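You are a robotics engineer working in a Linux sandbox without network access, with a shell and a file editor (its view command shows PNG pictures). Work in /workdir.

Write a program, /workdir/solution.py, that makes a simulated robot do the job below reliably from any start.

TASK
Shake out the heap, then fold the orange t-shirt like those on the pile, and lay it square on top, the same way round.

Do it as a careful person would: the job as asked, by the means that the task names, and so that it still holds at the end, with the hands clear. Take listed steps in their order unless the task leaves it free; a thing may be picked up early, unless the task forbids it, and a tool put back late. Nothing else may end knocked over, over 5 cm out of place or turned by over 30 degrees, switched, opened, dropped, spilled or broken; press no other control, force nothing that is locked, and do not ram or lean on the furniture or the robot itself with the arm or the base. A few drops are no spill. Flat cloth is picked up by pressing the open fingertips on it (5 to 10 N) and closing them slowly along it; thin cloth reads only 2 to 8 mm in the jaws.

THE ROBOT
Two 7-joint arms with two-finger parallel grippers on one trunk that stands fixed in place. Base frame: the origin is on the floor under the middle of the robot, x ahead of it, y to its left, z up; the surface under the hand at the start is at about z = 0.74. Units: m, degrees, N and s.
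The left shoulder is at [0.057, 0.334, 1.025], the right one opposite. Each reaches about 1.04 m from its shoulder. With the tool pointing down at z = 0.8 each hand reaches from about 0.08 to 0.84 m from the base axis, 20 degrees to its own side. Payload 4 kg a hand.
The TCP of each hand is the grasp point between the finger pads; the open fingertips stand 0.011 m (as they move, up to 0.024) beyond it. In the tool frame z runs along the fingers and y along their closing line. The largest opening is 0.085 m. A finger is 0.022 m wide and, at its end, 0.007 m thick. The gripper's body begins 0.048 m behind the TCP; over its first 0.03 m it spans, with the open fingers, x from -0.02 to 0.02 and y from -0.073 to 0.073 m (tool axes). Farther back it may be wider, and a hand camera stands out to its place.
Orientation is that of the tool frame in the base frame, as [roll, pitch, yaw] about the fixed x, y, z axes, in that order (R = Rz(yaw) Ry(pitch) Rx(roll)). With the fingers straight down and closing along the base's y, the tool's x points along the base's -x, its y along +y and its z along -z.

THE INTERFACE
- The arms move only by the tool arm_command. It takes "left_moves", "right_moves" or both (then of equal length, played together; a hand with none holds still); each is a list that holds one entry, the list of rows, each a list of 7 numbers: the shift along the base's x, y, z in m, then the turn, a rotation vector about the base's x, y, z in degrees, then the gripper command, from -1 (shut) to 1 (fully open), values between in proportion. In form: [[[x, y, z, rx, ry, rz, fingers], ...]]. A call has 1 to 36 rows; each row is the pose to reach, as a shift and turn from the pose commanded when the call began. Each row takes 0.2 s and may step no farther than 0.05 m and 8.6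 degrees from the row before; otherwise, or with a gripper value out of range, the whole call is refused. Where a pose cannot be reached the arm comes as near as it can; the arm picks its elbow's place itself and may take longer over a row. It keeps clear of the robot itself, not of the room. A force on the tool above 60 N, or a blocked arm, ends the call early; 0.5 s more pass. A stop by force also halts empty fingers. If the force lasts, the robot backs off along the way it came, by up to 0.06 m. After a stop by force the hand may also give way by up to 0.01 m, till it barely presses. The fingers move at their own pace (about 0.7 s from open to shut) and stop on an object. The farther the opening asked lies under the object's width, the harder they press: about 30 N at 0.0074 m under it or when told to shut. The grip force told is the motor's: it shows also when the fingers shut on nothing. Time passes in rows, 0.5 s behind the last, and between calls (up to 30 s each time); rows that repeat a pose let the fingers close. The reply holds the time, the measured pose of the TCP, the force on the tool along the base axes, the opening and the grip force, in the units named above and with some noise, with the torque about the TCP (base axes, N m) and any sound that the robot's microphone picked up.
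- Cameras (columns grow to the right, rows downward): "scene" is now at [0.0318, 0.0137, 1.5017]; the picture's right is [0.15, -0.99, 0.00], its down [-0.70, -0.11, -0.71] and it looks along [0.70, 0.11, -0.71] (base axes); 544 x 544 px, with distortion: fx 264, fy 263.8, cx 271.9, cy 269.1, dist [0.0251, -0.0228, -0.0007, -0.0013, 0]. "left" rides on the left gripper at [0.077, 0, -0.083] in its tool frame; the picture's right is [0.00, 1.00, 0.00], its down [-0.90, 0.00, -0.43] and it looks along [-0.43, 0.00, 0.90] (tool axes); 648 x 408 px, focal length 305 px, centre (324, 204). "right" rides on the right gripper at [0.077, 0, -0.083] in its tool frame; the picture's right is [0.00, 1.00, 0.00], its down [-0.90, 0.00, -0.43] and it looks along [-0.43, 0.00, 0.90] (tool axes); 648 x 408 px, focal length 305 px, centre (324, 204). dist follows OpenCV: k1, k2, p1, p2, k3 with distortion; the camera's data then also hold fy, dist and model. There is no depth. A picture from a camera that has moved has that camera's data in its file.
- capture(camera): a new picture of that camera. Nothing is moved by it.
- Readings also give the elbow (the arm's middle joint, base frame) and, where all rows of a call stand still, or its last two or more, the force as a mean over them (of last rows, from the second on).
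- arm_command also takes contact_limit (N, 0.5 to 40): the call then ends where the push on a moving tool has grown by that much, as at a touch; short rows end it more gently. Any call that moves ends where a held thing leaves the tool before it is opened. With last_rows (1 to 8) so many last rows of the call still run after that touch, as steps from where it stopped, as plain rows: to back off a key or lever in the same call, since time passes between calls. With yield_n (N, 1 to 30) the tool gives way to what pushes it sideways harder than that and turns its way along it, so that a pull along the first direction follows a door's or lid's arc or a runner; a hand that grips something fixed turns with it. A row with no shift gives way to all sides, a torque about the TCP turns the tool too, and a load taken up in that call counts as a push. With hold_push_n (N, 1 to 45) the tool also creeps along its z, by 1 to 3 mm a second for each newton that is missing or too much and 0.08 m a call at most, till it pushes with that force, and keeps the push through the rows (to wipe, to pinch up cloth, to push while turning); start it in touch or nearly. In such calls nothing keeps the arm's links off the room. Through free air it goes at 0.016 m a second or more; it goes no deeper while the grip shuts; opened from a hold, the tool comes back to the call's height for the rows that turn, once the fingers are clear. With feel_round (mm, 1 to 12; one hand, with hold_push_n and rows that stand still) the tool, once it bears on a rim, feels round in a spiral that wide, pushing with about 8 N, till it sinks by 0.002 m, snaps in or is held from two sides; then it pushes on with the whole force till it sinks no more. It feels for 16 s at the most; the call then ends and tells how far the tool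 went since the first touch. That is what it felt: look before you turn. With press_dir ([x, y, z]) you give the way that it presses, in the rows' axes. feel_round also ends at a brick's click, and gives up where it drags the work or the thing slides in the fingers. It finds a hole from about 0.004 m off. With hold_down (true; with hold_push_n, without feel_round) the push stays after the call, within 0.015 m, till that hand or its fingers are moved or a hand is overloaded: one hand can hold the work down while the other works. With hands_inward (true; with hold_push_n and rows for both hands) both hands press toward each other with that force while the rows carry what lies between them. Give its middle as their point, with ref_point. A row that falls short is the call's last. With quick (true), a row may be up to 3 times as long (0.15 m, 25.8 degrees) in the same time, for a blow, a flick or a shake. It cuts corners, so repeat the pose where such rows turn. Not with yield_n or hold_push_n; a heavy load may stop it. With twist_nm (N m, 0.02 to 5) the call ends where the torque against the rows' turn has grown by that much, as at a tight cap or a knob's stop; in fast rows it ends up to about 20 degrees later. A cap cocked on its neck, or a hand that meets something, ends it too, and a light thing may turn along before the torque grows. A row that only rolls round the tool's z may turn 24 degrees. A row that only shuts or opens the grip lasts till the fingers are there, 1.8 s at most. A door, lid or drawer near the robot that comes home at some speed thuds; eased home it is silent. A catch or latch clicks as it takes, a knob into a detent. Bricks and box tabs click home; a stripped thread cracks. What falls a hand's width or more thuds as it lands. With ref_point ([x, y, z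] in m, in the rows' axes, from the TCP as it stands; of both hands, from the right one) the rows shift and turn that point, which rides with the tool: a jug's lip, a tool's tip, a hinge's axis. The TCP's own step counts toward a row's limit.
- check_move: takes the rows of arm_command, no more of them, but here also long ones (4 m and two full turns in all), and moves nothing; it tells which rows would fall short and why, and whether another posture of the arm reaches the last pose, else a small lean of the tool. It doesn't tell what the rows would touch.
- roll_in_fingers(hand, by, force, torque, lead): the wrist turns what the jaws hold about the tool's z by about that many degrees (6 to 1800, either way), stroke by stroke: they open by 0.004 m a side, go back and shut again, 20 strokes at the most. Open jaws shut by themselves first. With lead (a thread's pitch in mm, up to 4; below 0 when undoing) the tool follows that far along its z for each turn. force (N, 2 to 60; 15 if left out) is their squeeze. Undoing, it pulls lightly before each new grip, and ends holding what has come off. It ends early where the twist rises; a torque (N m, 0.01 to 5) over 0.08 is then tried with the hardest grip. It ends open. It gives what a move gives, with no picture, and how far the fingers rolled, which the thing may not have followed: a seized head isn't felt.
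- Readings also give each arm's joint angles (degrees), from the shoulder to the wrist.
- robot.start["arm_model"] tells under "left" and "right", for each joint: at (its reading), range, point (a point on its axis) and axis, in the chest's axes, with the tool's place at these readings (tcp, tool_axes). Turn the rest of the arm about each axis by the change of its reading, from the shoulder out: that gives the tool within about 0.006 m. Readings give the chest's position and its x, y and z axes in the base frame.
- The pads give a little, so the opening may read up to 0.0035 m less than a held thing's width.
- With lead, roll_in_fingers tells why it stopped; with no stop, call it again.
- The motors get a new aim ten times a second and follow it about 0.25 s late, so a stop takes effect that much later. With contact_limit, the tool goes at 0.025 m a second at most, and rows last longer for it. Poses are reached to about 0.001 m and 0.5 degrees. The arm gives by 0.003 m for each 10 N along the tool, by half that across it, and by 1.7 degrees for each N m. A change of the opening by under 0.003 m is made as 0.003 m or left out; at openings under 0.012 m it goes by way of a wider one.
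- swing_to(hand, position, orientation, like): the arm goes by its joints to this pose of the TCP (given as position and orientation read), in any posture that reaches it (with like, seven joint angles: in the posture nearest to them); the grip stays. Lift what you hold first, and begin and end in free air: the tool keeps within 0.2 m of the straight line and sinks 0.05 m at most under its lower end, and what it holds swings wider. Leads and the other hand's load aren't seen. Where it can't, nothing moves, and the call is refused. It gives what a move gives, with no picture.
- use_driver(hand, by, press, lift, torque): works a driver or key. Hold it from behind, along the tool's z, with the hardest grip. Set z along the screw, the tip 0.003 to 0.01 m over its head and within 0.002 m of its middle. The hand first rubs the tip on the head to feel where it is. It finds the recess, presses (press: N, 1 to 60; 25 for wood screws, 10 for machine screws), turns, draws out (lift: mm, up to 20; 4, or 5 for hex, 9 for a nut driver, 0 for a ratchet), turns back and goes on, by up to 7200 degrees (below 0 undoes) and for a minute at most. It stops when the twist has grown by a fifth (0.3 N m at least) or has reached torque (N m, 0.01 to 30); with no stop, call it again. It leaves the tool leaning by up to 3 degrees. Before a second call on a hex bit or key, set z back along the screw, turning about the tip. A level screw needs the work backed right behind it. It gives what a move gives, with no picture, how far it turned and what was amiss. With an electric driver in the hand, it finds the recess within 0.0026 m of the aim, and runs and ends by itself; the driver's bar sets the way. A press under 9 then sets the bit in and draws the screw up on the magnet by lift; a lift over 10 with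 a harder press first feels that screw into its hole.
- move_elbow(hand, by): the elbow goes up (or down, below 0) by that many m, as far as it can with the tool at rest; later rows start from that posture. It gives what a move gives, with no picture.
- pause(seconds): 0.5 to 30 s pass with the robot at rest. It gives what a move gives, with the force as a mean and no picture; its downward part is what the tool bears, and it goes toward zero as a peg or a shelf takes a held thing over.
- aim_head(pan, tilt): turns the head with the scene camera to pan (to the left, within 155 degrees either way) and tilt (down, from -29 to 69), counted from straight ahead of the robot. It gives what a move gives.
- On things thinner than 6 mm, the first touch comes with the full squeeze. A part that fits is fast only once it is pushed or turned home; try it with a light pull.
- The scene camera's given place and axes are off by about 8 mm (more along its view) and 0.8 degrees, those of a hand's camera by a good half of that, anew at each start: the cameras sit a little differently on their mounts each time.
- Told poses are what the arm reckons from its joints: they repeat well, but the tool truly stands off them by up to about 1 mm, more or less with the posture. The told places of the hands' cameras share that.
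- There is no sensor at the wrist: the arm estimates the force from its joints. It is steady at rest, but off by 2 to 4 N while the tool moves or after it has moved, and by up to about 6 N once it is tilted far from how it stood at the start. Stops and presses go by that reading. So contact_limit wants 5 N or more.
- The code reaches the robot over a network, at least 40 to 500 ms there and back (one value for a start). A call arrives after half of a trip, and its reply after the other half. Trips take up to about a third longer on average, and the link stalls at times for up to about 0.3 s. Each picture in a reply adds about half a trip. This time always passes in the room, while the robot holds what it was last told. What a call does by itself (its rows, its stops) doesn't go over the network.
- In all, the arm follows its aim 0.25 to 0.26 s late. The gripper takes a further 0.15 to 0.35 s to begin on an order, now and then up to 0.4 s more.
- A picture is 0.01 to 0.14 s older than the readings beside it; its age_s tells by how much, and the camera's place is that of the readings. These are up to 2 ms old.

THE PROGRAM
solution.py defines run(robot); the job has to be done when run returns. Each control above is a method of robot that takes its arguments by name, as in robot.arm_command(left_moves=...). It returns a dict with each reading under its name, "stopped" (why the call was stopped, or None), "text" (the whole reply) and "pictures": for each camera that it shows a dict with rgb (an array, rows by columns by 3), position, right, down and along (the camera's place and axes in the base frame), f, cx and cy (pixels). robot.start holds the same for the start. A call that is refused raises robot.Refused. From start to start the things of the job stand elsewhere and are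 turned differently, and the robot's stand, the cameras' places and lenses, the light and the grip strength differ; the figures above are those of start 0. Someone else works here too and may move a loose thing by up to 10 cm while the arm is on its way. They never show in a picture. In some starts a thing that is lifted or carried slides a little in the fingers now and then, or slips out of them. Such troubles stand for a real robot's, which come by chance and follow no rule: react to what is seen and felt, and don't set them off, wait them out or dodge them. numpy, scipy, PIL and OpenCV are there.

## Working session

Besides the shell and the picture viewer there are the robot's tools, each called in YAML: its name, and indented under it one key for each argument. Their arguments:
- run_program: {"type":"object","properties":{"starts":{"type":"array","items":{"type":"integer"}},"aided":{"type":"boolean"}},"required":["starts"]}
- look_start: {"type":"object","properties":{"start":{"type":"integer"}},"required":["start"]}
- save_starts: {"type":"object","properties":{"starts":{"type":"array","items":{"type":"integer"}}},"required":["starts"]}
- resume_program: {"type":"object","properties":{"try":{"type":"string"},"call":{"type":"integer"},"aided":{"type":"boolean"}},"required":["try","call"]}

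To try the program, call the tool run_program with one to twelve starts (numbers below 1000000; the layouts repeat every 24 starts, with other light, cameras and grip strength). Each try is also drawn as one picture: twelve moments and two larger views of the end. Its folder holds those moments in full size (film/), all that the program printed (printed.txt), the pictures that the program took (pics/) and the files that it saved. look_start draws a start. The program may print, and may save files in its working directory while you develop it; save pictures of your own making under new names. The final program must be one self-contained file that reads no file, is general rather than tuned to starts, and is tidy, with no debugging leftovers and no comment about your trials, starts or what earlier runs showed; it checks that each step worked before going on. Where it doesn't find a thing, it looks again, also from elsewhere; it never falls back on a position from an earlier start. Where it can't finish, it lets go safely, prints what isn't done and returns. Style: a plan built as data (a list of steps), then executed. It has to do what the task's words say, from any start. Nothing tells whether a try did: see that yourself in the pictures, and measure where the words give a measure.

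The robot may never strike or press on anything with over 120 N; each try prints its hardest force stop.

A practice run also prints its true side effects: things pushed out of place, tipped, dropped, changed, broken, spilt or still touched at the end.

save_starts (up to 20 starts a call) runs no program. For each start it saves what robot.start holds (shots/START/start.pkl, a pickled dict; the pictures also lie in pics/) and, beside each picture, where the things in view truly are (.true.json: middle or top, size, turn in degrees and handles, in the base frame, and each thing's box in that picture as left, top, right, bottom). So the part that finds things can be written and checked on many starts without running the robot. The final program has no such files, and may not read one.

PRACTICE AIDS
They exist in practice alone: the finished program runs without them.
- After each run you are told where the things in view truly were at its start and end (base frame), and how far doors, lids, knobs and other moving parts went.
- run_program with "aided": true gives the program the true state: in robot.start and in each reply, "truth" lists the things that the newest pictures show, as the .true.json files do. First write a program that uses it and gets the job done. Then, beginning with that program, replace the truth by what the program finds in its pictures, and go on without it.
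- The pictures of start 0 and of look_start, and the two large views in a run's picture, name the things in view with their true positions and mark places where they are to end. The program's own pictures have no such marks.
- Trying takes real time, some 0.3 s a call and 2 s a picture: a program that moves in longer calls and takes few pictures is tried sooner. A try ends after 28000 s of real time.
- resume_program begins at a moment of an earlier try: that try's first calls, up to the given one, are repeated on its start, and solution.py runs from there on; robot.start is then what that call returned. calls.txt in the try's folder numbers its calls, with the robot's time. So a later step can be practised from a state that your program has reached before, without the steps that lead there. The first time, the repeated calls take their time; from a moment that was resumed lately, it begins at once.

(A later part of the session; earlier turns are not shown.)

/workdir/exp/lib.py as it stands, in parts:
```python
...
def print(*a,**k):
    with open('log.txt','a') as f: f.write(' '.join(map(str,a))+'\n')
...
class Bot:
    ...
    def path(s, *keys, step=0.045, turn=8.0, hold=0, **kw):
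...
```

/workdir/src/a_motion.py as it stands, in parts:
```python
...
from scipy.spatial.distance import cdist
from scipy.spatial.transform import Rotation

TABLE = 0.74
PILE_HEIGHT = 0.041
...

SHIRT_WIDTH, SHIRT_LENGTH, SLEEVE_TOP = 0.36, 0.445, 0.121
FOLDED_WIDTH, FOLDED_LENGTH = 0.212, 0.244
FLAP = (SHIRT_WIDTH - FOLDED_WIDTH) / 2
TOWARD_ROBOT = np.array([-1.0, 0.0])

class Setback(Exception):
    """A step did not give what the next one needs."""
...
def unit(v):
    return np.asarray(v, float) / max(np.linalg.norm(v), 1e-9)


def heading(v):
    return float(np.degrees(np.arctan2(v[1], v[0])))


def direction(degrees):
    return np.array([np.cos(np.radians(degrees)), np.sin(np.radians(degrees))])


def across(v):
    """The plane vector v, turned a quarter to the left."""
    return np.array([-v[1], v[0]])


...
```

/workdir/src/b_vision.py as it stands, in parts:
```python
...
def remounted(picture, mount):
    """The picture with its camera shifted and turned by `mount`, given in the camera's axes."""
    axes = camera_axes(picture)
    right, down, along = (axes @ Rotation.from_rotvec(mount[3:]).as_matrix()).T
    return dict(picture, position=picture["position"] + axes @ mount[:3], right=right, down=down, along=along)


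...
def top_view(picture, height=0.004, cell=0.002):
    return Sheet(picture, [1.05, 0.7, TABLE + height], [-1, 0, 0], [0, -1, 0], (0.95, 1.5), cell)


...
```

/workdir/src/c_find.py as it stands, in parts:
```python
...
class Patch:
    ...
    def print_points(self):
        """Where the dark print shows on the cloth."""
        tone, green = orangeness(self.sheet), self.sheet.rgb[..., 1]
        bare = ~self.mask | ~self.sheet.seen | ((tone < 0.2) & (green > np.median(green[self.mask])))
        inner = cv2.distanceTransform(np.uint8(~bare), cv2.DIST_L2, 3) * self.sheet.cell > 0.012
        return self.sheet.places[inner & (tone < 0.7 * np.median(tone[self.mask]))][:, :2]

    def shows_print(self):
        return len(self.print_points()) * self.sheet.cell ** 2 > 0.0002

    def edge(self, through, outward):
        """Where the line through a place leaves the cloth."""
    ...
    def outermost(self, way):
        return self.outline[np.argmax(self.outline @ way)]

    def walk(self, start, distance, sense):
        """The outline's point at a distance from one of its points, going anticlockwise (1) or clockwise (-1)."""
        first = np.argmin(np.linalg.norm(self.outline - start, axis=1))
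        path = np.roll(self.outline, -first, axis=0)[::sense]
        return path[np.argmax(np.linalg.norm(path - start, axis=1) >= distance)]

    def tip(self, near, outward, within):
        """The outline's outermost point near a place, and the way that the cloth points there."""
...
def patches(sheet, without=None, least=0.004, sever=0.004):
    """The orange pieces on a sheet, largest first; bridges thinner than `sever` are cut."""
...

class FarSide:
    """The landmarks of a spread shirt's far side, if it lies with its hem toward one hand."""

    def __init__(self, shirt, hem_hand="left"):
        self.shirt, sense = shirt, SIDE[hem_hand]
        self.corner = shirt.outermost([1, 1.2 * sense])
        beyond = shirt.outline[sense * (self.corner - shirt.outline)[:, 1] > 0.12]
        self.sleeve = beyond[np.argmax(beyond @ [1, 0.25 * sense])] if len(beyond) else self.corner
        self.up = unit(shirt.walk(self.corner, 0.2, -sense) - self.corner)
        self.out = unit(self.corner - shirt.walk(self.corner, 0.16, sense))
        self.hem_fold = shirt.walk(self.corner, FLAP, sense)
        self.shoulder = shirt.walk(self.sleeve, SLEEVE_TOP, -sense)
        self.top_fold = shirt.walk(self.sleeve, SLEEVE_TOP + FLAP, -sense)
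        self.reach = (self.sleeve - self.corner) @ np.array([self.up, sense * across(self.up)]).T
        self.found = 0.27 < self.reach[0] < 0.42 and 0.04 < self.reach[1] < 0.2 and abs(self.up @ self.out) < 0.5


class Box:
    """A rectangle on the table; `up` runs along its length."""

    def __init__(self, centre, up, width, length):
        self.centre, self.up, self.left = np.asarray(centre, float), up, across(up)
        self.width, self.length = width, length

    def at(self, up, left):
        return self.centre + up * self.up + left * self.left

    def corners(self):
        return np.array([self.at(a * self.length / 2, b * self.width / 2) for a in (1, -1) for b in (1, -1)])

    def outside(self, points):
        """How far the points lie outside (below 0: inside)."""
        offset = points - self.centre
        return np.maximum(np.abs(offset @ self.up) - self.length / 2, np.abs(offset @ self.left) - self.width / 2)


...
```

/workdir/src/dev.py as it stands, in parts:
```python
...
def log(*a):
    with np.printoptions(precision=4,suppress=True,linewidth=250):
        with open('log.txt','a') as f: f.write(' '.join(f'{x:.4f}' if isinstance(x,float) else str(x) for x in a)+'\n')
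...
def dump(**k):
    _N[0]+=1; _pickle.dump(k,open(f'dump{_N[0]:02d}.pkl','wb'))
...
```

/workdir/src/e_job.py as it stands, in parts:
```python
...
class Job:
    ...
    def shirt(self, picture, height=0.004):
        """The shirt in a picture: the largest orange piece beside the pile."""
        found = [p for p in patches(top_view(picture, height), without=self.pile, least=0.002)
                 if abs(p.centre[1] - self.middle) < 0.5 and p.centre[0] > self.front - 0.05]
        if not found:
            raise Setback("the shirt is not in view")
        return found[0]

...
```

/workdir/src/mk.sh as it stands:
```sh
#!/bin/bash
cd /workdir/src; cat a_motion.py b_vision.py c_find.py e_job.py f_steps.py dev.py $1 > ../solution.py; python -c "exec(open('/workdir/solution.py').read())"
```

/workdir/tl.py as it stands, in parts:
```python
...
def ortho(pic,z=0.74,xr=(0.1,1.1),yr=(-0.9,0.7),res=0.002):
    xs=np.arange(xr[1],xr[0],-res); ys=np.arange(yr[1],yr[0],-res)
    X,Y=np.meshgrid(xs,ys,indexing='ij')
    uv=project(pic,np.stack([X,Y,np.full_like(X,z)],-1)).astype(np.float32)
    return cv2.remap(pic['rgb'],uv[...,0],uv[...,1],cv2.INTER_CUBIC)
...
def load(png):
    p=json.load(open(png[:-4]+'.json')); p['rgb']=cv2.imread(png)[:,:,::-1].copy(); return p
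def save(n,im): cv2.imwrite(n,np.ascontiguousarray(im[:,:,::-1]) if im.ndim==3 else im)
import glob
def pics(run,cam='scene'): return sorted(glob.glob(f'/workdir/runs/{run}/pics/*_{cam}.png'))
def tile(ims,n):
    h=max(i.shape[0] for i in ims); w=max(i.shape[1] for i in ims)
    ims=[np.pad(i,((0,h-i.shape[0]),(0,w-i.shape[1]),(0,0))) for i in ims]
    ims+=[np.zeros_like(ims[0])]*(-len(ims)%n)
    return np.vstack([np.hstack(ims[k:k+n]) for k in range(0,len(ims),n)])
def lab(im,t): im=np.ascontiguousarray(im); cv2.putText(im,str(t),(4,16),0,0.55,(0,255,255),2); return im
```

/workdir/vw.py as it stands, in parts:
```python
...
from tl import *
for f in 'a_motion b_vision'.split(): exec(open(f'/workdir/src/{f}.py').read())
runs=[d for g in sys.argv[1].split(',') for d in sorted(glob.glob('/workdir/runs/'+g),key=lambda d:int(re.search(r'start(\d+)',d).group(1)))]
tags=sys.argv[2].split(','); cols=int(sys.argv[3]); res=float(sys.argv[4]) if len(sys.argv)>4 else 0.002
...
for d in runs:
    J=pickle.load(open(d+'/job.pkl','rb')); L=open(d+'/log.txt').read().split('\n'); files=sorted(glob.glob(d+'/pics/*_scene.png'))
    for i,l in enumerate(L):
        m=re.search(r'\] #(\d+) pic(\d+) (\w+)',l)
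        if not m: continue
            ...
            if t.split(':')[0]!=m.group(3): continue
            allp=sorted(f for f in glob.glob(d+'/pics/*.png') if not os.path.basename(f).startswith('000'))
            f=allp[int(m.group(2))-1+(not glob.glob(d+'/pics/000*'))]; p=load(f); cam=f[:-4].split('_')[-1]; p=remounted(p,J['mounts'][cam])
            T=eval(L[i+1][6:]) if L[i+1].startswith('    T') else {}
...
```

View /workdir/view/a.png

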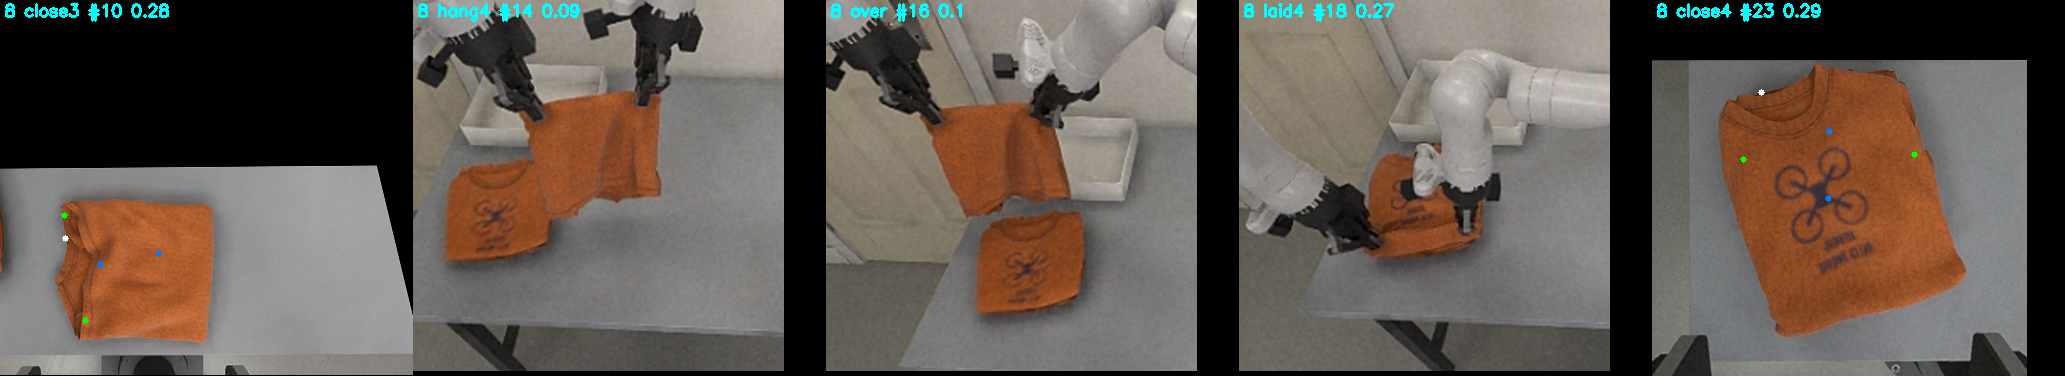

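```bash
cd /workdir; head -3 runs/014_start23/calls.txt | cut -c1-200; sed -n '1,82p' runs/014_start23/calls.txt | awk '{printf "%s %s %s %s| ", $1,$2,$3,$4}' | cut -c1-3000; echo; grep -h "SETBACK" runs/014_*/log.txt | cut -c1-260 | head -12; grep -B3 -h "slipped" runs/014_start1[248]/log.txt | grep -v "^    T" | cut -c1-200
```

```text
1 8.7 s swing_to
2 17.6 s swing_to
3 19.1 s aim_head
1 8.7 s swing_to| 2 17.6 s swing_to| 3 19.1 s aim_head| 4 19.4 s capture| 5 21.2 s aim_head| 6 21.6 s capture| 7 25.3 s arm_command| 8 25.7 s capture| 9 28.7 s arm_command| 10 29.1 s capture| 11 31.3 s arm_command| 12 31.6 s capture| 13 35.5 s arm_command| 14 35.9 s capture| 15 39.1 s arm_command| 16 42.8 s arm_command| 17 43.2 s capture| 18 46.2 s arm_command| 19 46.6 s capture| 20 48.8 s arm_command| 21 49.1 s capture| 22 52.5 s arm_command| 23 52.9 s capture| 24 56.2 s arm_command| 25 58.4 s capture| 26 60.1 s arm_command| 27 61.4 s arm_command| 28 62.9 s arm_command| 29 63.2 s capture| 30 66.7 s arm_command| 31 67.1 s capture| 32 71.7 s arm_command| 33 73.3 s arm_command| 34 77.7 s arm_command| 35 81.4 s arm_command| 36 83.1 s pause| 37 87.5 s arm_command| 38 87.9 s capture| 39 90.8 s arm_command| 40 91.2 s capture| 41 95.6 s arm_command| 42 97.6 s arm_command| 43 102.1 s arm_command| 44 106.1 s arm_command| 45 110.8 s arm_command| 46 113.2 s arm_command| 47 118.7 s arm_command| 48 120.5 s arm_command| 49 121.8 s arm_command| 50 125.8 s arm_command| 51 126.2 s capture| 52 131.1 s arm_command| 53 131.4 s capture| 54 134.1 s arm_command| 55 136.6 s arm_command| 56 140.8 s arm_command| 57 145.5 s arm_command| 58 148.9 s arm_command| 59 150.3 s arm_command| 60 152.8 s arm_command| 61 158.2 s arm_command| 62 159.8 s arm_command| 63 161.1 s arm_command| 64 163.7 s arm_command| 65 164.0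 s capture| 66 167.5 s arm_command| 67 167.8 s capture| 68 171.5 s arm_command| 69 173.1 s arm_command| 70 177.5 s arm_command| 71 181.4 s arm_command| 72 183.8 s arm_command| 73 186.2 s arm_command| 74 188.8 s arm_command| 75 194.3 s arm_command| 76 196.0 s arm_command| 77 197.2 s arm_command| 78 200.3 s arm_command| 79 200.6 s capture| 80 202.5 s arm_command| 81 203.8 s arm_command| 82 205.8 s arm_command| 

[ 2966s clk 238.9] SETBACK the right hand fell short l:[0.666, -0.037, 0.769] F[0.0, 0.9, 6.6] g0.0043 r:[0.622, -0.152, 0.876] F[0.7, 0.8, -0.2] g0.0403 
[ 1258s clk 129.8] SETBACK the cloth slipped out of the fingers l:[0.572, 0.042, 1.357] F[0.3, -0.5, 1.2] g0.0000 r:[0.57, -0.34, 1.358] F[0.3, 0.6, -1.6] g0.0043 stopped in row 6 (left hand): the held thing left the tool; 
[ 2901s clk 215.8] SETBACK the cloth lies out of reach l:[0.495, -0.362, 0.88] F[0.2, 0.9, 1.3] g0.0851 r:[0.321, -0.348, 0.782] F[-0.2, 2.3, 0.4] g0.0036 
[ 1211s clk 143.8] SETBACK the cloth slipped out of the fingers l:[0.583, -0.035, 1.355] F[0.3, 0.6, -3.5] g0.0000 r:[0.58, -0.406, 1.359] F[1.5, -2.3, -3.8] g0.0043 stopped in row 2 (right hand): the force on the tool changed
[ 2674s clk 215.2] SETBACK the cloth slipped out of the fingers l:[0.585, -0.03, 1.356] F[-2.1, 1.4, -3.0] g0.0000 r:[0.579, -0.412, 1.359] F[1.5, -0.1, -1.7] g0.0043 stopped in row 7 (left hand): the held thing left the tool; 
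[ 2925s clk 230.7] SETBACK the right hand fell short l:[0.653, -0.172, 0.768] F[-2.9, -2.5, 4.9] g0.0027 r:[0.564, -0.317, 0.93] F[-0.9, 0.4, 2.7] g0.0848 
[ 1316s clk 159.0] SETBACK the cloth slipped out of the fingers l:[0.574, 0.002, 1.355] F[-2.3, -2.3, 0.6] g0.0004 r:[0.568, -0.366, 1.358] F[0.2, -0.2, 1.0] g0.0036 stopped in row 4 (left hand): the held thing left the tool; 
[ 6490s clk 567.4] SETBACK the shirt did not come to lie flat l:[0.644, 0.018, 0.767] F[-2.2, -0.9, 3.2] g0.0032 r:[0.708, -0.267, 0.767] F[-0.2, -0.4, 2.4] g0.0120 
[ 3071s clk 251.9] SETBACK the right hand fell short l:[0.653, -0.081, 0.768] F[-1.1, -3.4, 2.8] g0.0040 r:[0.593, -0.247, 0.939] F[-1.6, 0.3, -0.3] g0.0852 
[ 5671s clk 467.0] SETBACK the shirt did not come to lie flat l:[0.616, -0.067, 0.766] F[-0.8, 0.5, 3.8] g0.0041 r:[0.605, -0.32, 0.768] F[0.3, 1.7, 8.2] g0.0109 
[  872s clk 113.2] SETBACK the shirt is still tangled l:[0.501, 0.45, 1.03] F[1.0, -0.2, 0.9] g0.0852 r:[0.376, -0.354, 0.782] F[2.2, 1.2, -1.0] g0.0044 
[ 3232s clk 257.4] SETBACK the right hand fell short l:[0.77, -0.049, 0.768] F[1.3, 0.0, 4.8] g0.0024 r:[0.65, -0.208, 0.936] F[0.7, 1.5, 0.9] g0.0852 
tip left [ 0.544 -0.214] [ 0.8762 -0.4819] [ 0.5477 -0.216 ] [ 0.99   -0.1408]
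[ 1040s clk 117.6] down l:[0.534, -0.215, 0.764] F[-0.6, 1.4, 2.8] g0.0403 r:[0.321, -0.391, 0.782] F[-0.2, 1.7, 0.2] g0.0043 
[ 1064s clk 118.9] closed l:[0.534, -0.214, 0.766] F[0.6, 0.7, 1.1] g0.0043 r:[0.321, -0.391, 0.782] F[-0.1, 1.8, 0.1] g0.0043 
[ 1258s clk 129.8] SETBACK the cloth slipped out of the fingers l:[0.572, 0.042, 1.357] F[0.3, -0.5, 1.2] g0.0000 r:[0.57, -0.34, 1.358] F[0.3, 0.6, -1.6] g0.0043 stopped in row 6 (left hand): the hel
--
[  973s clk 129.5] down l:[0.527, -0.326, 0.766] F[-0.5, -0.5, 2.3] g0.0403 r:[0.332, -0.464, 0.782] F[1.4, 0.5, -1.0] g0.0043 
[  998s clk 131.1] closed l:[0.526, -0.326, 0.768] F[-0.1, 0.3, 1.6] g0.0049 r:[0.332, -0.464, 0.782] F[1.5, 0.5, -1.0] g0.0043 
[ 1176s clk 142.2] stretch l:[0.582, -0.045, 1.355] F[0.3, -1.8, -3.2] g0.0035 r:[0.579, -0.396, 1.359] F[1.5, 0.8, -2.1] g0.0049 stopped in row 7 (left hand): the force on the tool changed 
[ 1211s clk 143.8] SETBACK the cloth slipped out of the fingers l:[0.583, -0.035, 1.355] F[0.3, 0.6, -3.5] g0.0000 r:[0.58, -0.406, 1.359] F[1.5, -2.3, -3.8] g0.0043 stopped in row 2 (right hand): the
--
tip left [ 0.564 -0.34 ] [ 0.8762 -0.4819] [ 0.5605 -0.337 ] [ 0.945  -0.3272]
[ 2398s clk 202.6] down l:[0.544, -0.33, 0.766] F[0.4, -0.2, 1.4] g0.0409 r:[0.332, -0.457, 0.783] F[2.4, 0.5, -1.2] g0.0043 
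[ 2420s clk 204.0] closed l:[0.544, -0.33, 0.768] F[0.7, -1.1, 0.7] g0.0041 r:[0.332, -0.457, 0.783] F[2.4, 0.4, -1.2] g0.0043 
[ 2674s clk 215.2] SETBACK the cloth slipped out of the fingers l:[0.585, -0.03, 1.356] F[-2.1, 1.4, -3.0] g0.0000 r:[0.579, -0.412, 1.359] F[1.5, -0.1, -1.7] g0.0043 stopped in row 7 (left hand): the
--
[ 1076s clk 144.1] down l:[0.526, -0.363, 0.767] F[-2.1, -0.9, 4.0] g0.0404 r:[0.32, -0.412, 0.783] F[0.9, -0.3, -0.7] g0.0036 
[ 1100s clk 145.6] closed l:[0.525, -0.365, 0.768] F[-2.0, -2.6, 4.1] g0.0040 r:[0.32, -0.412, 0.783] F[1.0, -0.4, -0.7] g0.0036 
[ 1273s clk 156.8] stretch l:[0.573, -0.033, 1.356] F[-2.6, -5.5, -0.3] g0.0027 r:[0.568, -0.33, 1.359] F[0.4, 0.8, 1.2] g0.0036 stopped in row 5 (right hand): the force on the tool changed
[ 1316s clk 159.0] SETBACK the cloth slipped out of the fingers l:[0.574, 0.002, 1.355] F[-2.3, -2.3, 0.6] g0.0004 r:[0.568, -0.366, 1.358] F[0.2, -0.2, 1.0] g0.0036 stopped in row 4 (left hand): the 
```

```bash
cd /workdir; cat > ld.py <<'P'
"""offline loader: shirts(runglob, tag) yields (name, job-like, picture, truth)"""
import sys,re,glob,pickle,os; sys.path.insert(0,'/workdir')
from tl import *
for f in 'a_motion b_vision c_find'.split(): exec(open(f'/workdir/src/{f}.py').read())
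def moments(globs,tags):
    runs=[d for g in globs.split(',') for d in sorted(glob.glob('/workdir/runs/'+g),key=lambda d:int(re.search(r'start(\d+)',d).group(1)))]
    for d in runs:
        if not os.path.exists(d+'/job.pkl'): continue
        J=pickle.load(open(d+'/job.pkl','rb')); L=open(d+'/log.txt').read().split('\n')
        allp=sorted(f for f in glob.glob(d+'/pics/*.png') if not os.path.basename(f).startswith('000'))
        for i,l in enumerate(L):
            m=re.search(r'\] #(\d+) pic(\d+) (\w+)',l)
            if m and m.group(3) in tags.split(','):
                f=allp[int(m.group(2))-1+(not glob.glob(d+'/pics/000*'))]; cam=f[:-4].split('_')[-1]
                p=dict(remounted(load(f),J['mounts'][cam]),camera=cam)
                T=eval(L[i+1][6:]) if L[i+1].startswith('    T') else {}
                yield f"{d.split('/')[-1].replace('_start','.')}#{m.group(1)}",J,p,T
def shirt_in(J,p,h=0.004):
    b=J['pile']; pile=Box(b['centre'],b['up'],b['width'],b['length'])
    return [q for q in patches(top_view(p,h),without=pile,least=0.002) if abs(q.centre[1]-J['middle'])<0.5][0]
def draw(name,J,p,T,pts=(),r=0.002,lines=()):
    xr=(J['near']-0.06,J['near']+0.58); yr=(J['middle']-.33,J['middle']+.33); im=ortho(p,0.744,xr,yr,r)
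    px=lambda q:(int((yr[1]-q[1])/r),int((xr[1]-q[0])/r))
    if T: cv2.circle(im,px(T['neck']),2,(255,255,255),-1)
    for l in lines: cv2.polylines(im,[np.int32([px(q) for q in l])],False,(0,255,255),1)
    for k,q in enumerate(pts): cv2.circle(im,px(q),3,[(0,255,0),(0,120,255),(255,255,0),(255,0,255),(0,0,0)][k%5],-1)
    return lab(im,name)
P
cat > /tmp/v1.py <<'P'
import sys; sys.path.insert(0,'/workdir')
from ld import *
want='18#137 18#175 18#213 22#98 20#100 23#65 15#114 23#79 12#91 21#95'.split()
M={n.split('.')[1]:(n,J,p,T) for n,J,p,T in moments('014_*','laid')}
save('/workdir/view/a.png',tile([draw(*M[w],r=0.0018) for w in want],5))
P
python /tmp/v1.py
```

```text
(no output)
```

View /workdir/view/a.png

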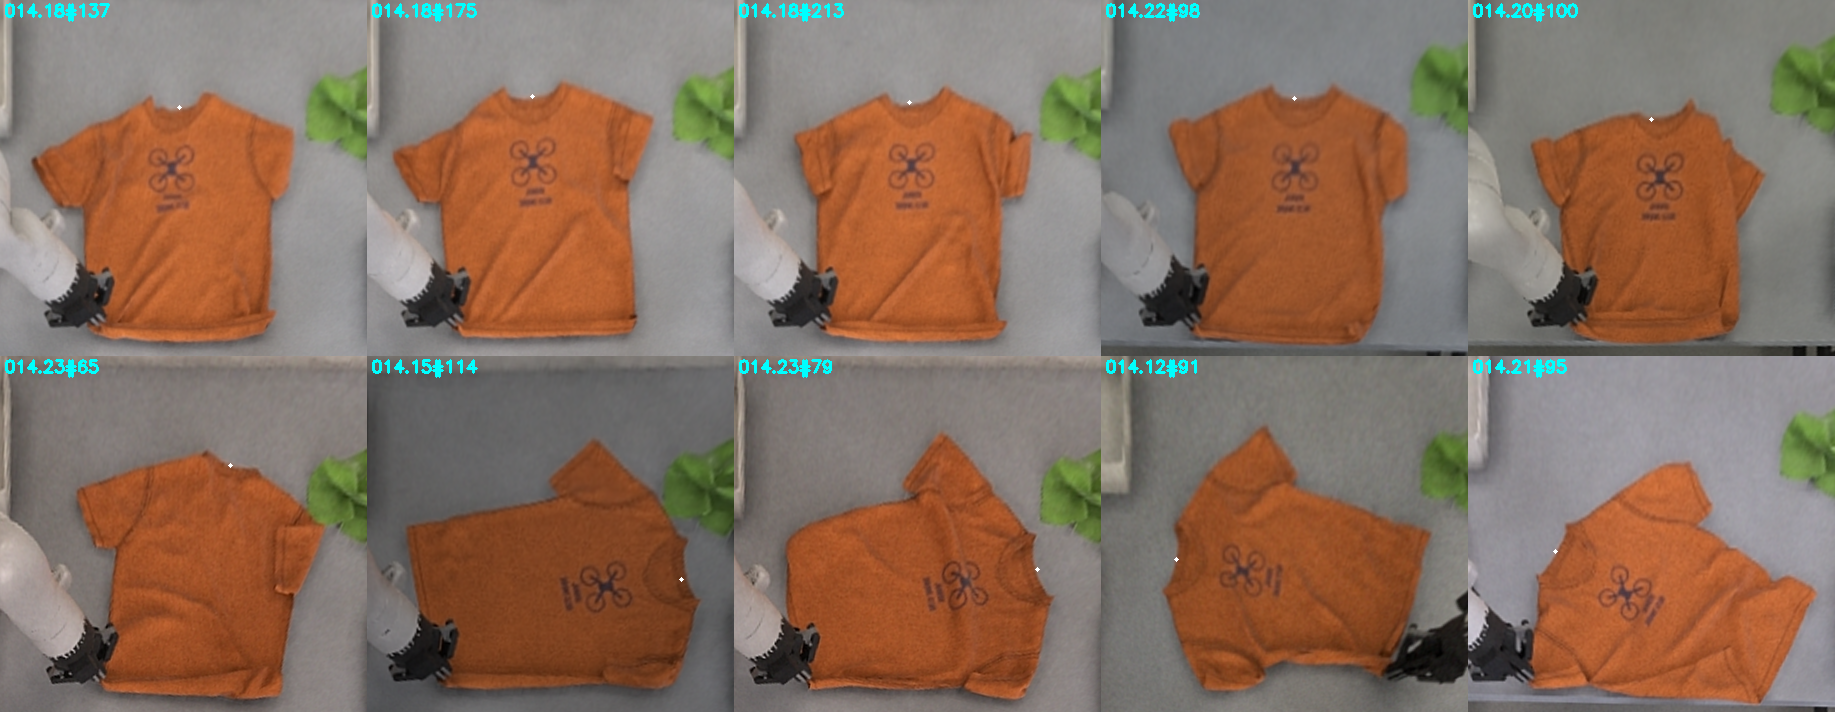

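```bash
cd /workdir; cat > /tmp/cache.py <<'P'
import sys; sys.path.insert(0,'/workdir')
from ld import *
D=[]
for n,J,p,T in moments('011_*,014_*','laid,flat'):
    if n.startswith('011') and 'hem' in J and J['way'] is not None and J['way'][0]>0 and int(n.split('#')[1])>60 and T and np.mean(T['own_corners'][:2],0)[0]>0.7: continue
    try: s=shirt_in(J,p)
    except IndexError: continue
    D.append(dict(n=n,J=J,p=p,T=T,outline=s.outline,points=s.points[::7],area=s.area,marks=s.print_points(),shows=s.shows_print()))
pickle.dump(D,open('/tmp/D.pkl','wb')); print(len(D))
P
python /tmp/cache.py; cat > /tmp/fit.py <<'P'
import sys,time; sys.path.insert(0,'/workdir')
from ld import *
HALF=np.array([[0.18,0.0],[0.18,0.28],[0.235,0.258],[0.285,0.345],[0.18,0.405],[0.065,0.445],[0.03,0.427]]); PAT=np.vstack([HALF,HALF[::-1]*[-1,1]])[:,::-1]-[0.22,0]
CELL=0.005; N=241
mask=cv2.fillPoly(np.zeros((N,N),np.uint8),[np.int32(np.round(PAT/CELL+N//2))[:,::-1]],1)
SD=(cv2.distanceTransform(1-mask,cv2.DIST_L2,5)-cv2.distanceTransform(mask,cv2.DIST_L2,5))*CELL
def fit(d,IN=0.03,OUT=0.06,PW=0.15,ND=0.05):
    o=d['outline'][::5]; c=d['points'].mean(0); far=o[:,0]>o[:,0].min()+ND
    sh=np.mgrid[-.14:.141:.01,-.14:.141:.01].reshape(2,-1).T; best=[]
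    for a in range(0,360,6):
        B=np.array([direction(a),direction(a+90)])
        q=((o-c)@B.T)[None]+sh[:,None]
        i=np.clip(np.int32(np.round(q/CELL))+N//2,0,N-1); s=SD[i[...,0],i[...,1]]
        cost=(np.clip(s,0,OUT)*1.0+np.clip(-s,0,IN)*far).mean(1)
        if d['shows']: cost=cost+PW*np.minimum(np.linalg.norm((np.median(d['marks'],0)-c)@B.T+sh-[0.08,0],axis=1),0.15)
        k=cost.argmin(); best.append((cost[k],a,c-sh[k]@B))
    best.sort(key=lambda b:b[0]); other=[b for b in best if abs((b[1]-best[0][1]+180)%360-180)>60][0]
    return best[0],other[0]
if __name__=='__main__':
  D=pickle.load(open('/tmp/D.pkl','rb')); bad=[]
  for d in D:
    T=d['T']; H=np.array(T['own_corners'][:2])[:,:2]; ta=heading(np.array(T['neck'][:2])-H.mean(0))
    (c,a,cen),c2=fit(d); e=(a-ta+180)%360-180
    d['fit']=(c,a,cen); s=f"{d['n']} A{d['area']:.3f} e{e:.0f} c{c*1e3:.1f}/{c2*1e3:.1f}"
    if abs(e)>40: bad.append((d,s))
    else: print(s,end=' | ')
  print(len(bad),len(D))
  save('/workdir/view/a.png',tile([draw(s,d['J'],d['p'],d['T'],d['T']['own_corners'][:2],0.003,[d['fit'][2]+PAT@np.array([direction(d['fit'][1]),direction(d['fit'][1]+90)])]) for d,s in bad],8))
P
python /tmp/fit.py | cut -c1-4000
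```

```text
92
011.0#50 A0.120 e1 c6.9/12.2 | 011.0#67 A0.146 e-5 c14.1/27.6 | 011.0#86 A0.103 e-32 c6.5/11.3 | 011.1#48 A0.066 e-6 c8.1/9.4 | 011.1#68 A0.115 e-0 c6.1/12.1 | 011.1#85 A0.141 e7 c15.2/24.8 | 011.2#50 A0.090 e19 c6.8/10.2 | 011.3#50 A0.088 e20 c7.0/9.9 | 011.3#82 A0.098 e14 c5.3/11.5 | 011.5#50 A0.125 e-0 c6.4/11.5 | 011.5#79 A0.106 e14 c4.9/12.2 | 011.5#96 A0.144 e-2 c16.1/31.2 | 011.7#48 A0.085 e28 c6.8/7.3 | 011.10#50 A0.066 e-10 c6.6/7.8 | 011.10#69 A0.109 e-3 c5.8/8.9 | 011.13#49 A0.109 e1 c6.8/11.9 | 011.16#50 A0.070 e22 c6.0/6.2 | 011.21#49 A0.099 e-6 c8.5/10.2 | 011.21#68 A0.060 e-18 c5.1/7.1 | 011.21#87 A0.113 e-1 c6.5/10.8 | 011.21#104 A0.129 e10 c14.7/21.8 | 011.23#67 A0.115 e-0 c11.6/13.7 | 014.0#65 A0.109 e-4 c12.3/14.7 | 014.0#78 A0.144 e1 c11.2/24.9 | 014.0#97 A0.101 e13 c12.3/13.0 | 014.2#66 A0.130 e-2 c11.3/13.2 | 014.2#79 A0.136 e8 c10.8/25.2 | 014.2#99 A0.087 e25 c13.1/14.4 | 014.4#65 A0.114 e5 c11.6/12.8 | 014.4#78 A0.134 e6 c12.4/24.9 | 014.4#97 A0.091 e6 c11.4/14.1 | 014.12#52 A0.078 e28 c9.8/9.8 | 014.12#78 A0.101 e-20 c11.1/14.8 | 014.12#91 A0.145 e-6 c10.2/27.3 | 014.14#52 A0.080 e13 c6.3/6.6 | 014.14#79 A0.090 e19 c6.7/8.7 | 014.15#52 A0.091 e21 c7.4/7.4 | 014.15#65 A0.141 e6 c12.7/13.3 | 014.15#78 A0.144 e6 c8.4/25.0 | 014.15#95 A0.122 e13 c10.8/12.9 | 014.15#114 A0.162 e7 c11.2/28.4 | 014.15#118 A0.173 e5 c12.5/28.2 | 014.16#52 A0.083 e21 c8.1/8.2 | 014.16#65 A0.132 e5 c12.2/14.2 | 014.16#79 A0.128 e8 c12.1/24.2 | 014.16#98 A0.089 e21 c11.3/13.6 | 014.18#52 A0.113 e-6 c6.2/9.6 | 014.18#79 A0.104 e-32 c10.3/18.1 | 014.18#92 A0.104 e0 c10.4/12.4 | 014.18#105 A0.079 e-17 c13.6/15.4 | 014.18#118 A0.119 e-0 c11.0/12.4 | 014.18#137 A0.148 e-1 c15.3/31.3 | 014.18#156 A0.137 e-1 c7.3/13.5 | 014.18#175 A0.151 e-3 c14.9/33.2 | 014.18#194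 A0.132 e-1 c7.6/12.5 | 014.18#213 A0.146 e5 c16.0/32.6 | 014.20#53 A0.084 e-18 c4.8/8.4 | 014.20#67 A0.120 e-23 c8.1/21.0 | 014.20#80 A0.115 e-3 c11.6/13.2 | 014.20#100 A0.127 e8 c16.8/27.6 | 014.20#119 A0.121 e-15 c12.2/12.8 | 014.20#139 A0.114 e16 c20.5/30.5 | 014.20#159 A0.121 e-11 c12.4/12.5 | 014.20#179 A0.108 e20 c24.0/32.0 | 014.21#52 A0.080 e-11 c8.2/8.5 | 014.21#78 A0.129 e-4 c6.7/11.4 | 014.21#95 A0.146 e-12 c8.9/25.0 | 014.21#114 A0.100 e1 c13.9/14.7 | 014.22#52 A0.079 e-24 c4.6/8.5 | 014.22#65 A0.130 e-20 c8.9/23.1 | 014.22#79 A0.127 e-3 c9.5/12.2 | 014.22#98 A0.153 e6 c14.2/32.5 | 014.22#117 A0.133 e-11 c11.0/11.6 | 014.22#136 A0.131 e8 c16.0/27.3 | 014.22#155 A0.129 e-7 c11.0/12.3 | 014.22#174 A0.116 e-3 c18.8/27.9 | 014.22#193 A0.128 e-7 c11.9/12.9 | 014.23#65 A0.144 e6 c11.5/14.0 | 014.23#79 A0.156 e6 c10.2/26.3 | 014.23#96 A0.139 e-2 c8.5/11.9 | 014.23#113 A0.150 e12 c11.7/25.8 | 014.23#132 A0.144 e-1 c8.3/10.6 | 014.23#149 A0.145 e6 c11.3/27.2 | 014.23#154 A0.159 e5 c12.7/28.1 | 8 92
```

View /workdir/view/a.png

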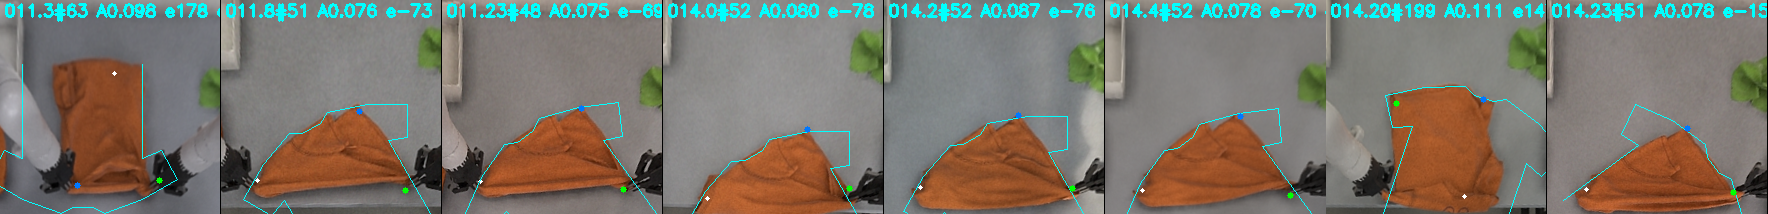

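```bash
cd /workdir/src; python - <<'P'
s=open('a_motion.py').read()
s=s.replace('''SHIRT_WIDTH, SHIRT_LENGTH, SLEEVE_TOP = 0.36, 0.445, 0.121
FOLDED_WIDTH, FOLDED_LENGTH = 0.212, 0.244
FLAP = (SHIRT_WIDTH - FOLDED_WIDTH) / 2
''','''HALF_PATTERN = np.array([[0.0, 0.18], [0.28, 0.18], [0.258, 0.235], [0.345, 0.285], [0.405, 0.18], [0.445, 0.06], [0.427, 0.03]])
PATTERN = np.vstack([HALF_PATTERN, HALF_PATTERN[::-1] * [1, -1]]) - [0.22, 0]
PRINT = np.array([0.08, 0.0])
FOLDED_WIDTH, FOLDED_LENGTH = 0.212, 0.244
''')
open('a_motion.py','w').write(s)
s=open('c_find.py').read()
a=s.index('    def walk'); b=s.index('    def tip')
s=s[:a]+'''    def profile(self, origin, outward, offsets):
        """How far out the outline reaches at each of the offsets to the left of a line (nan: nowhere)."""
        reach, left = ((self.outline - origin) @ np.array([outward, across(outward)]).T).T
        return np.array([reach[on].max() if on.any() else np.nan for on in np.abs(left - offsets[:, None]) < 0.002])

    def side_line(self, origin, outward, offsets):
        """The straight line that a stretch of the outline follows: a point, its outward normal and the misfit."""
        reach = self.profile(origin, outward, offsets)
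        if np.isnan(reach).any():
            raise Setback("the cloth does not lie as it should")
        slope, level = theilslopes(reach, offsets, method="joint")[:2]
        return origin + level * outward, unit(outward - slope * across(outward)), np.abs(reach - level - slope * offsets).mean()

    def neck(self, origin, up):
        """The left and right end of the collar's scoop in the outline beyond a place, if it shows."""
        offsets = np.arange(-0.11, 0.111, 0.002)
        reach = self.profile(origin, up, offsets)
        scoops = [(np.nan_to_num(np.mean(np.linspace(reach[a], reach[b], b - a + 1) - reach[a:b + 1]), nan=-1), a, b)
                  for a in range(len(offsets)) for b in range(a + 44, min(a + 68, len(offsets)))]
        depth, a, b = max(scoops)
        return [origin + reach[i] * up + offsets[i] * across(up) for i in (b, a)] if depth > 0.004 else None

'''+s[b:]
a=s.index('class FarSide'); b=s.index('class Box')
s=s[:a]+'''class Layout:
    """How a shirt lies, by the best fit of its pattern: `up` runs from the hem to the collar, `left` across."""

    def __init__(self, shirt, expected):
        cell, middle = 0.005, 120
        inside = cv2.fillPoly(np.zeros((2 * middle + 1,) * 2, np.uint8), [np.int32(np.round(PATTERN / cell + middle))[:, ::-1]], 1)
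        beyond, within = (np.minimum(cv2.distanceTransform(m, cv2.DIST_L2, 5) * cell, most)
                          for m, most in ((1 - inside, 0.06), (inside, 0.03)))
        outline, shifts = shirt.outline[::5], np.mgrid[-0.14:0.141:0.01, -0.14:0.141:0.01].reshape(2, -1).T
        trailed = outline[:, 0] > outline[:, 0].min() + 0.05
        self.shirt, self.chest = shirt, np.median(shirt.print_points(), axis=0) if shirt.shows_print() else None
        fits = []
        for angle in range(0, 360, 6):
            basis = np.array([direction(angle), direction(angle + 90)])
            cells = np.int32(np.round(((outline - shirt.centre) @ basis.T + shifts[:, None]) / cell)) + middle
            rows, columns = np.clip(cells, 0, 2 * middle).transpose(2, 0, 1)
            misfit = np.mean(beyond[rows, columns] + trailed * within[rows, columns], axis=1)
            if self.chest is not None:
                misfit += 0.15 * np.minimum(np.linalg.norm((self.chest - shirt.centre) @ basis.T + shifts - PRINT, axis=1), 0.15)
            fits.append((misfit.min() - 0.0015 * (basis[0] @ expected > 0.7), basis, shifts[np.argmin(misfit)]))
        _, (self.up, self.left), shift = min(fits, key=lambda fit: fit[0])
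        self.centre = shirt.centre - shift[0] * self.up - shift[1] * self.left

    def corner(self, up, left):
        """The outermost tip toward a direction in the shirt's axes, and the way that it points."""
        way = unit(up * self.up + left * self.left)
        return self.shirt.tip(self.shirt.outermost(way), way, 0.03)

    def fold_line(self):
        """The two ends of the left fold line, if the shirt lies on its back and is flat enough to show them."""
        if self.chest is None:
            return None
        seam, out, misfit = self.shirt.side_line(self.centre, self.left, np.linspace(0.0, 0.15, 16))
        neck = self.shirt.neck(self.chest, self.up)
        log("   seam", misfit, "neck", neck and (neck[0] - neck[1]) @ self.left)
        if neck is None or misfit > 0.005:
            return None
        hem = self.shirt.edge(seam - 0.071 * out, across(out))
        top = self.shirt.edge(neck[0] + 0.046 * self.left, self.up)
        length, chest = np.linalg.norm(top - hem), (hem - self.chest) @ across(unit(top - hem))
        log("   length", length, "chest", chest)
        return (hem, top) if 0.39 < length < 0.46 and abs(chest - FOLDED_WIDTH / 2) < 0.022 else None


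'''+s[b:]
open('c_find.py','w').write(s)
s=open('a_motion.py').read()
s=s.replace("from scipy.spatial.transform import Rotation\n","from scipy.spatial.transform import Rotation\nfrom scipy.stats import theilslopes\n")
open('a_motion.py','w').write(s)
P
cat > /tmp/v2.py <<'P'
import sys,time; sys.path.insert(0,'/workdir')
import ld
from ld import *
out=[]; ld.log=lambda *a:out.append(' '.join(f'{x:.3f}' if isinstance(x,float) else str(x) for x in a))
D=pickle.load(open('/tmp/D.pkl','rb')); ims=[]; wrong=0
for d in D:
    T=d['T']; H=np.array(T['own_corners'][:2])[:,:2]; ta=heading(np.array(T['neck'][:2])-H.mean(0))
    s=shirt_in(d['J'],d['p']); t=time.time(); L=Layout(s,direction(90*round(ta/90))); e=(heading(L.up)-ta+180)%360-180
    if abs(e)>40: print('WRONG',d['n'],e)
    if L.chest is not None and L.up@[1,-1]>0.3:
        out.clear()
        try: f=L.fold_line()
        except Setback as x: f=None; out.append(str(x))
        nk=s.neck(L.chest,L.up) or []
        print(d['n'],f is not None,*out,round(time.time()-t,2))
        ims.append(draw(d['n'],d['J'],d['p'],T,[L.corner(-1,1)[0],L.corner(0.5,1)[0],*nk],0.0028,[f] if f else []))
save('/workdir/view/a.png',tile(ims,8))
P
cd ..; python /tmp/v2.py
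```

```text
011.5#96 False    seam 0.001 neck 0.104    length 0.410 chest 0.131 0.12
014.0#78 False    seam 0.004 neck 0.112    length 0.389 chest 0.084 0.12
014.2#79 False    seam 0.007 neck 0.108 0.12
014.4#78 False    seam 0.010 neck 0.112 0.11
014.15#78 True    seam 0.002 neck 0.102    length 0.412 chest 0.092 0.12
014.15#114 False    seam 0.000 neck 0.106    length 0.471 chest 0.099 0.13
014.15#118 False    seam 0.000 neck 0.104    length 0.471 chest 0.099 0.14
014.16#79 False    seam 0.011 neck 0.108 0.12
014.18#137 False    seam 0.012 neck 0.096 0.13
014.18#175 False    seam 0.009 neck 0.102 0.13
014.18#213 False    seam 0.008 neck 0.100 0.13
014.20#100 False    seam 0.013 neck 0.108 0.12
014.20#139 False    seam 0.011 neck 0.098 0.11
014.20#179 False    seam 0.003 neck None 0.11
014.22#98 False    seam 0.006 neck 0.108 0.12
014.22#136 False    seam 0.012 neck 0.108 0.12
014.22#174 False    seam 0.007 neck 0.110 0.12
014.23#79 True    seam 0.001 neck 0.112    length 0.422 chest 0.094 0.13
014.23#113 False    seam 0.000 neck 0.100    length 0.412 chest 0.142 0.12
014.23#149 False    seam 0.002 neck 0.102    length 0.449 chest 0.079 0.12
014.23#154 False    seam 0.002 neck 0.102    length 0.450 chest 0.077 0.12
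```

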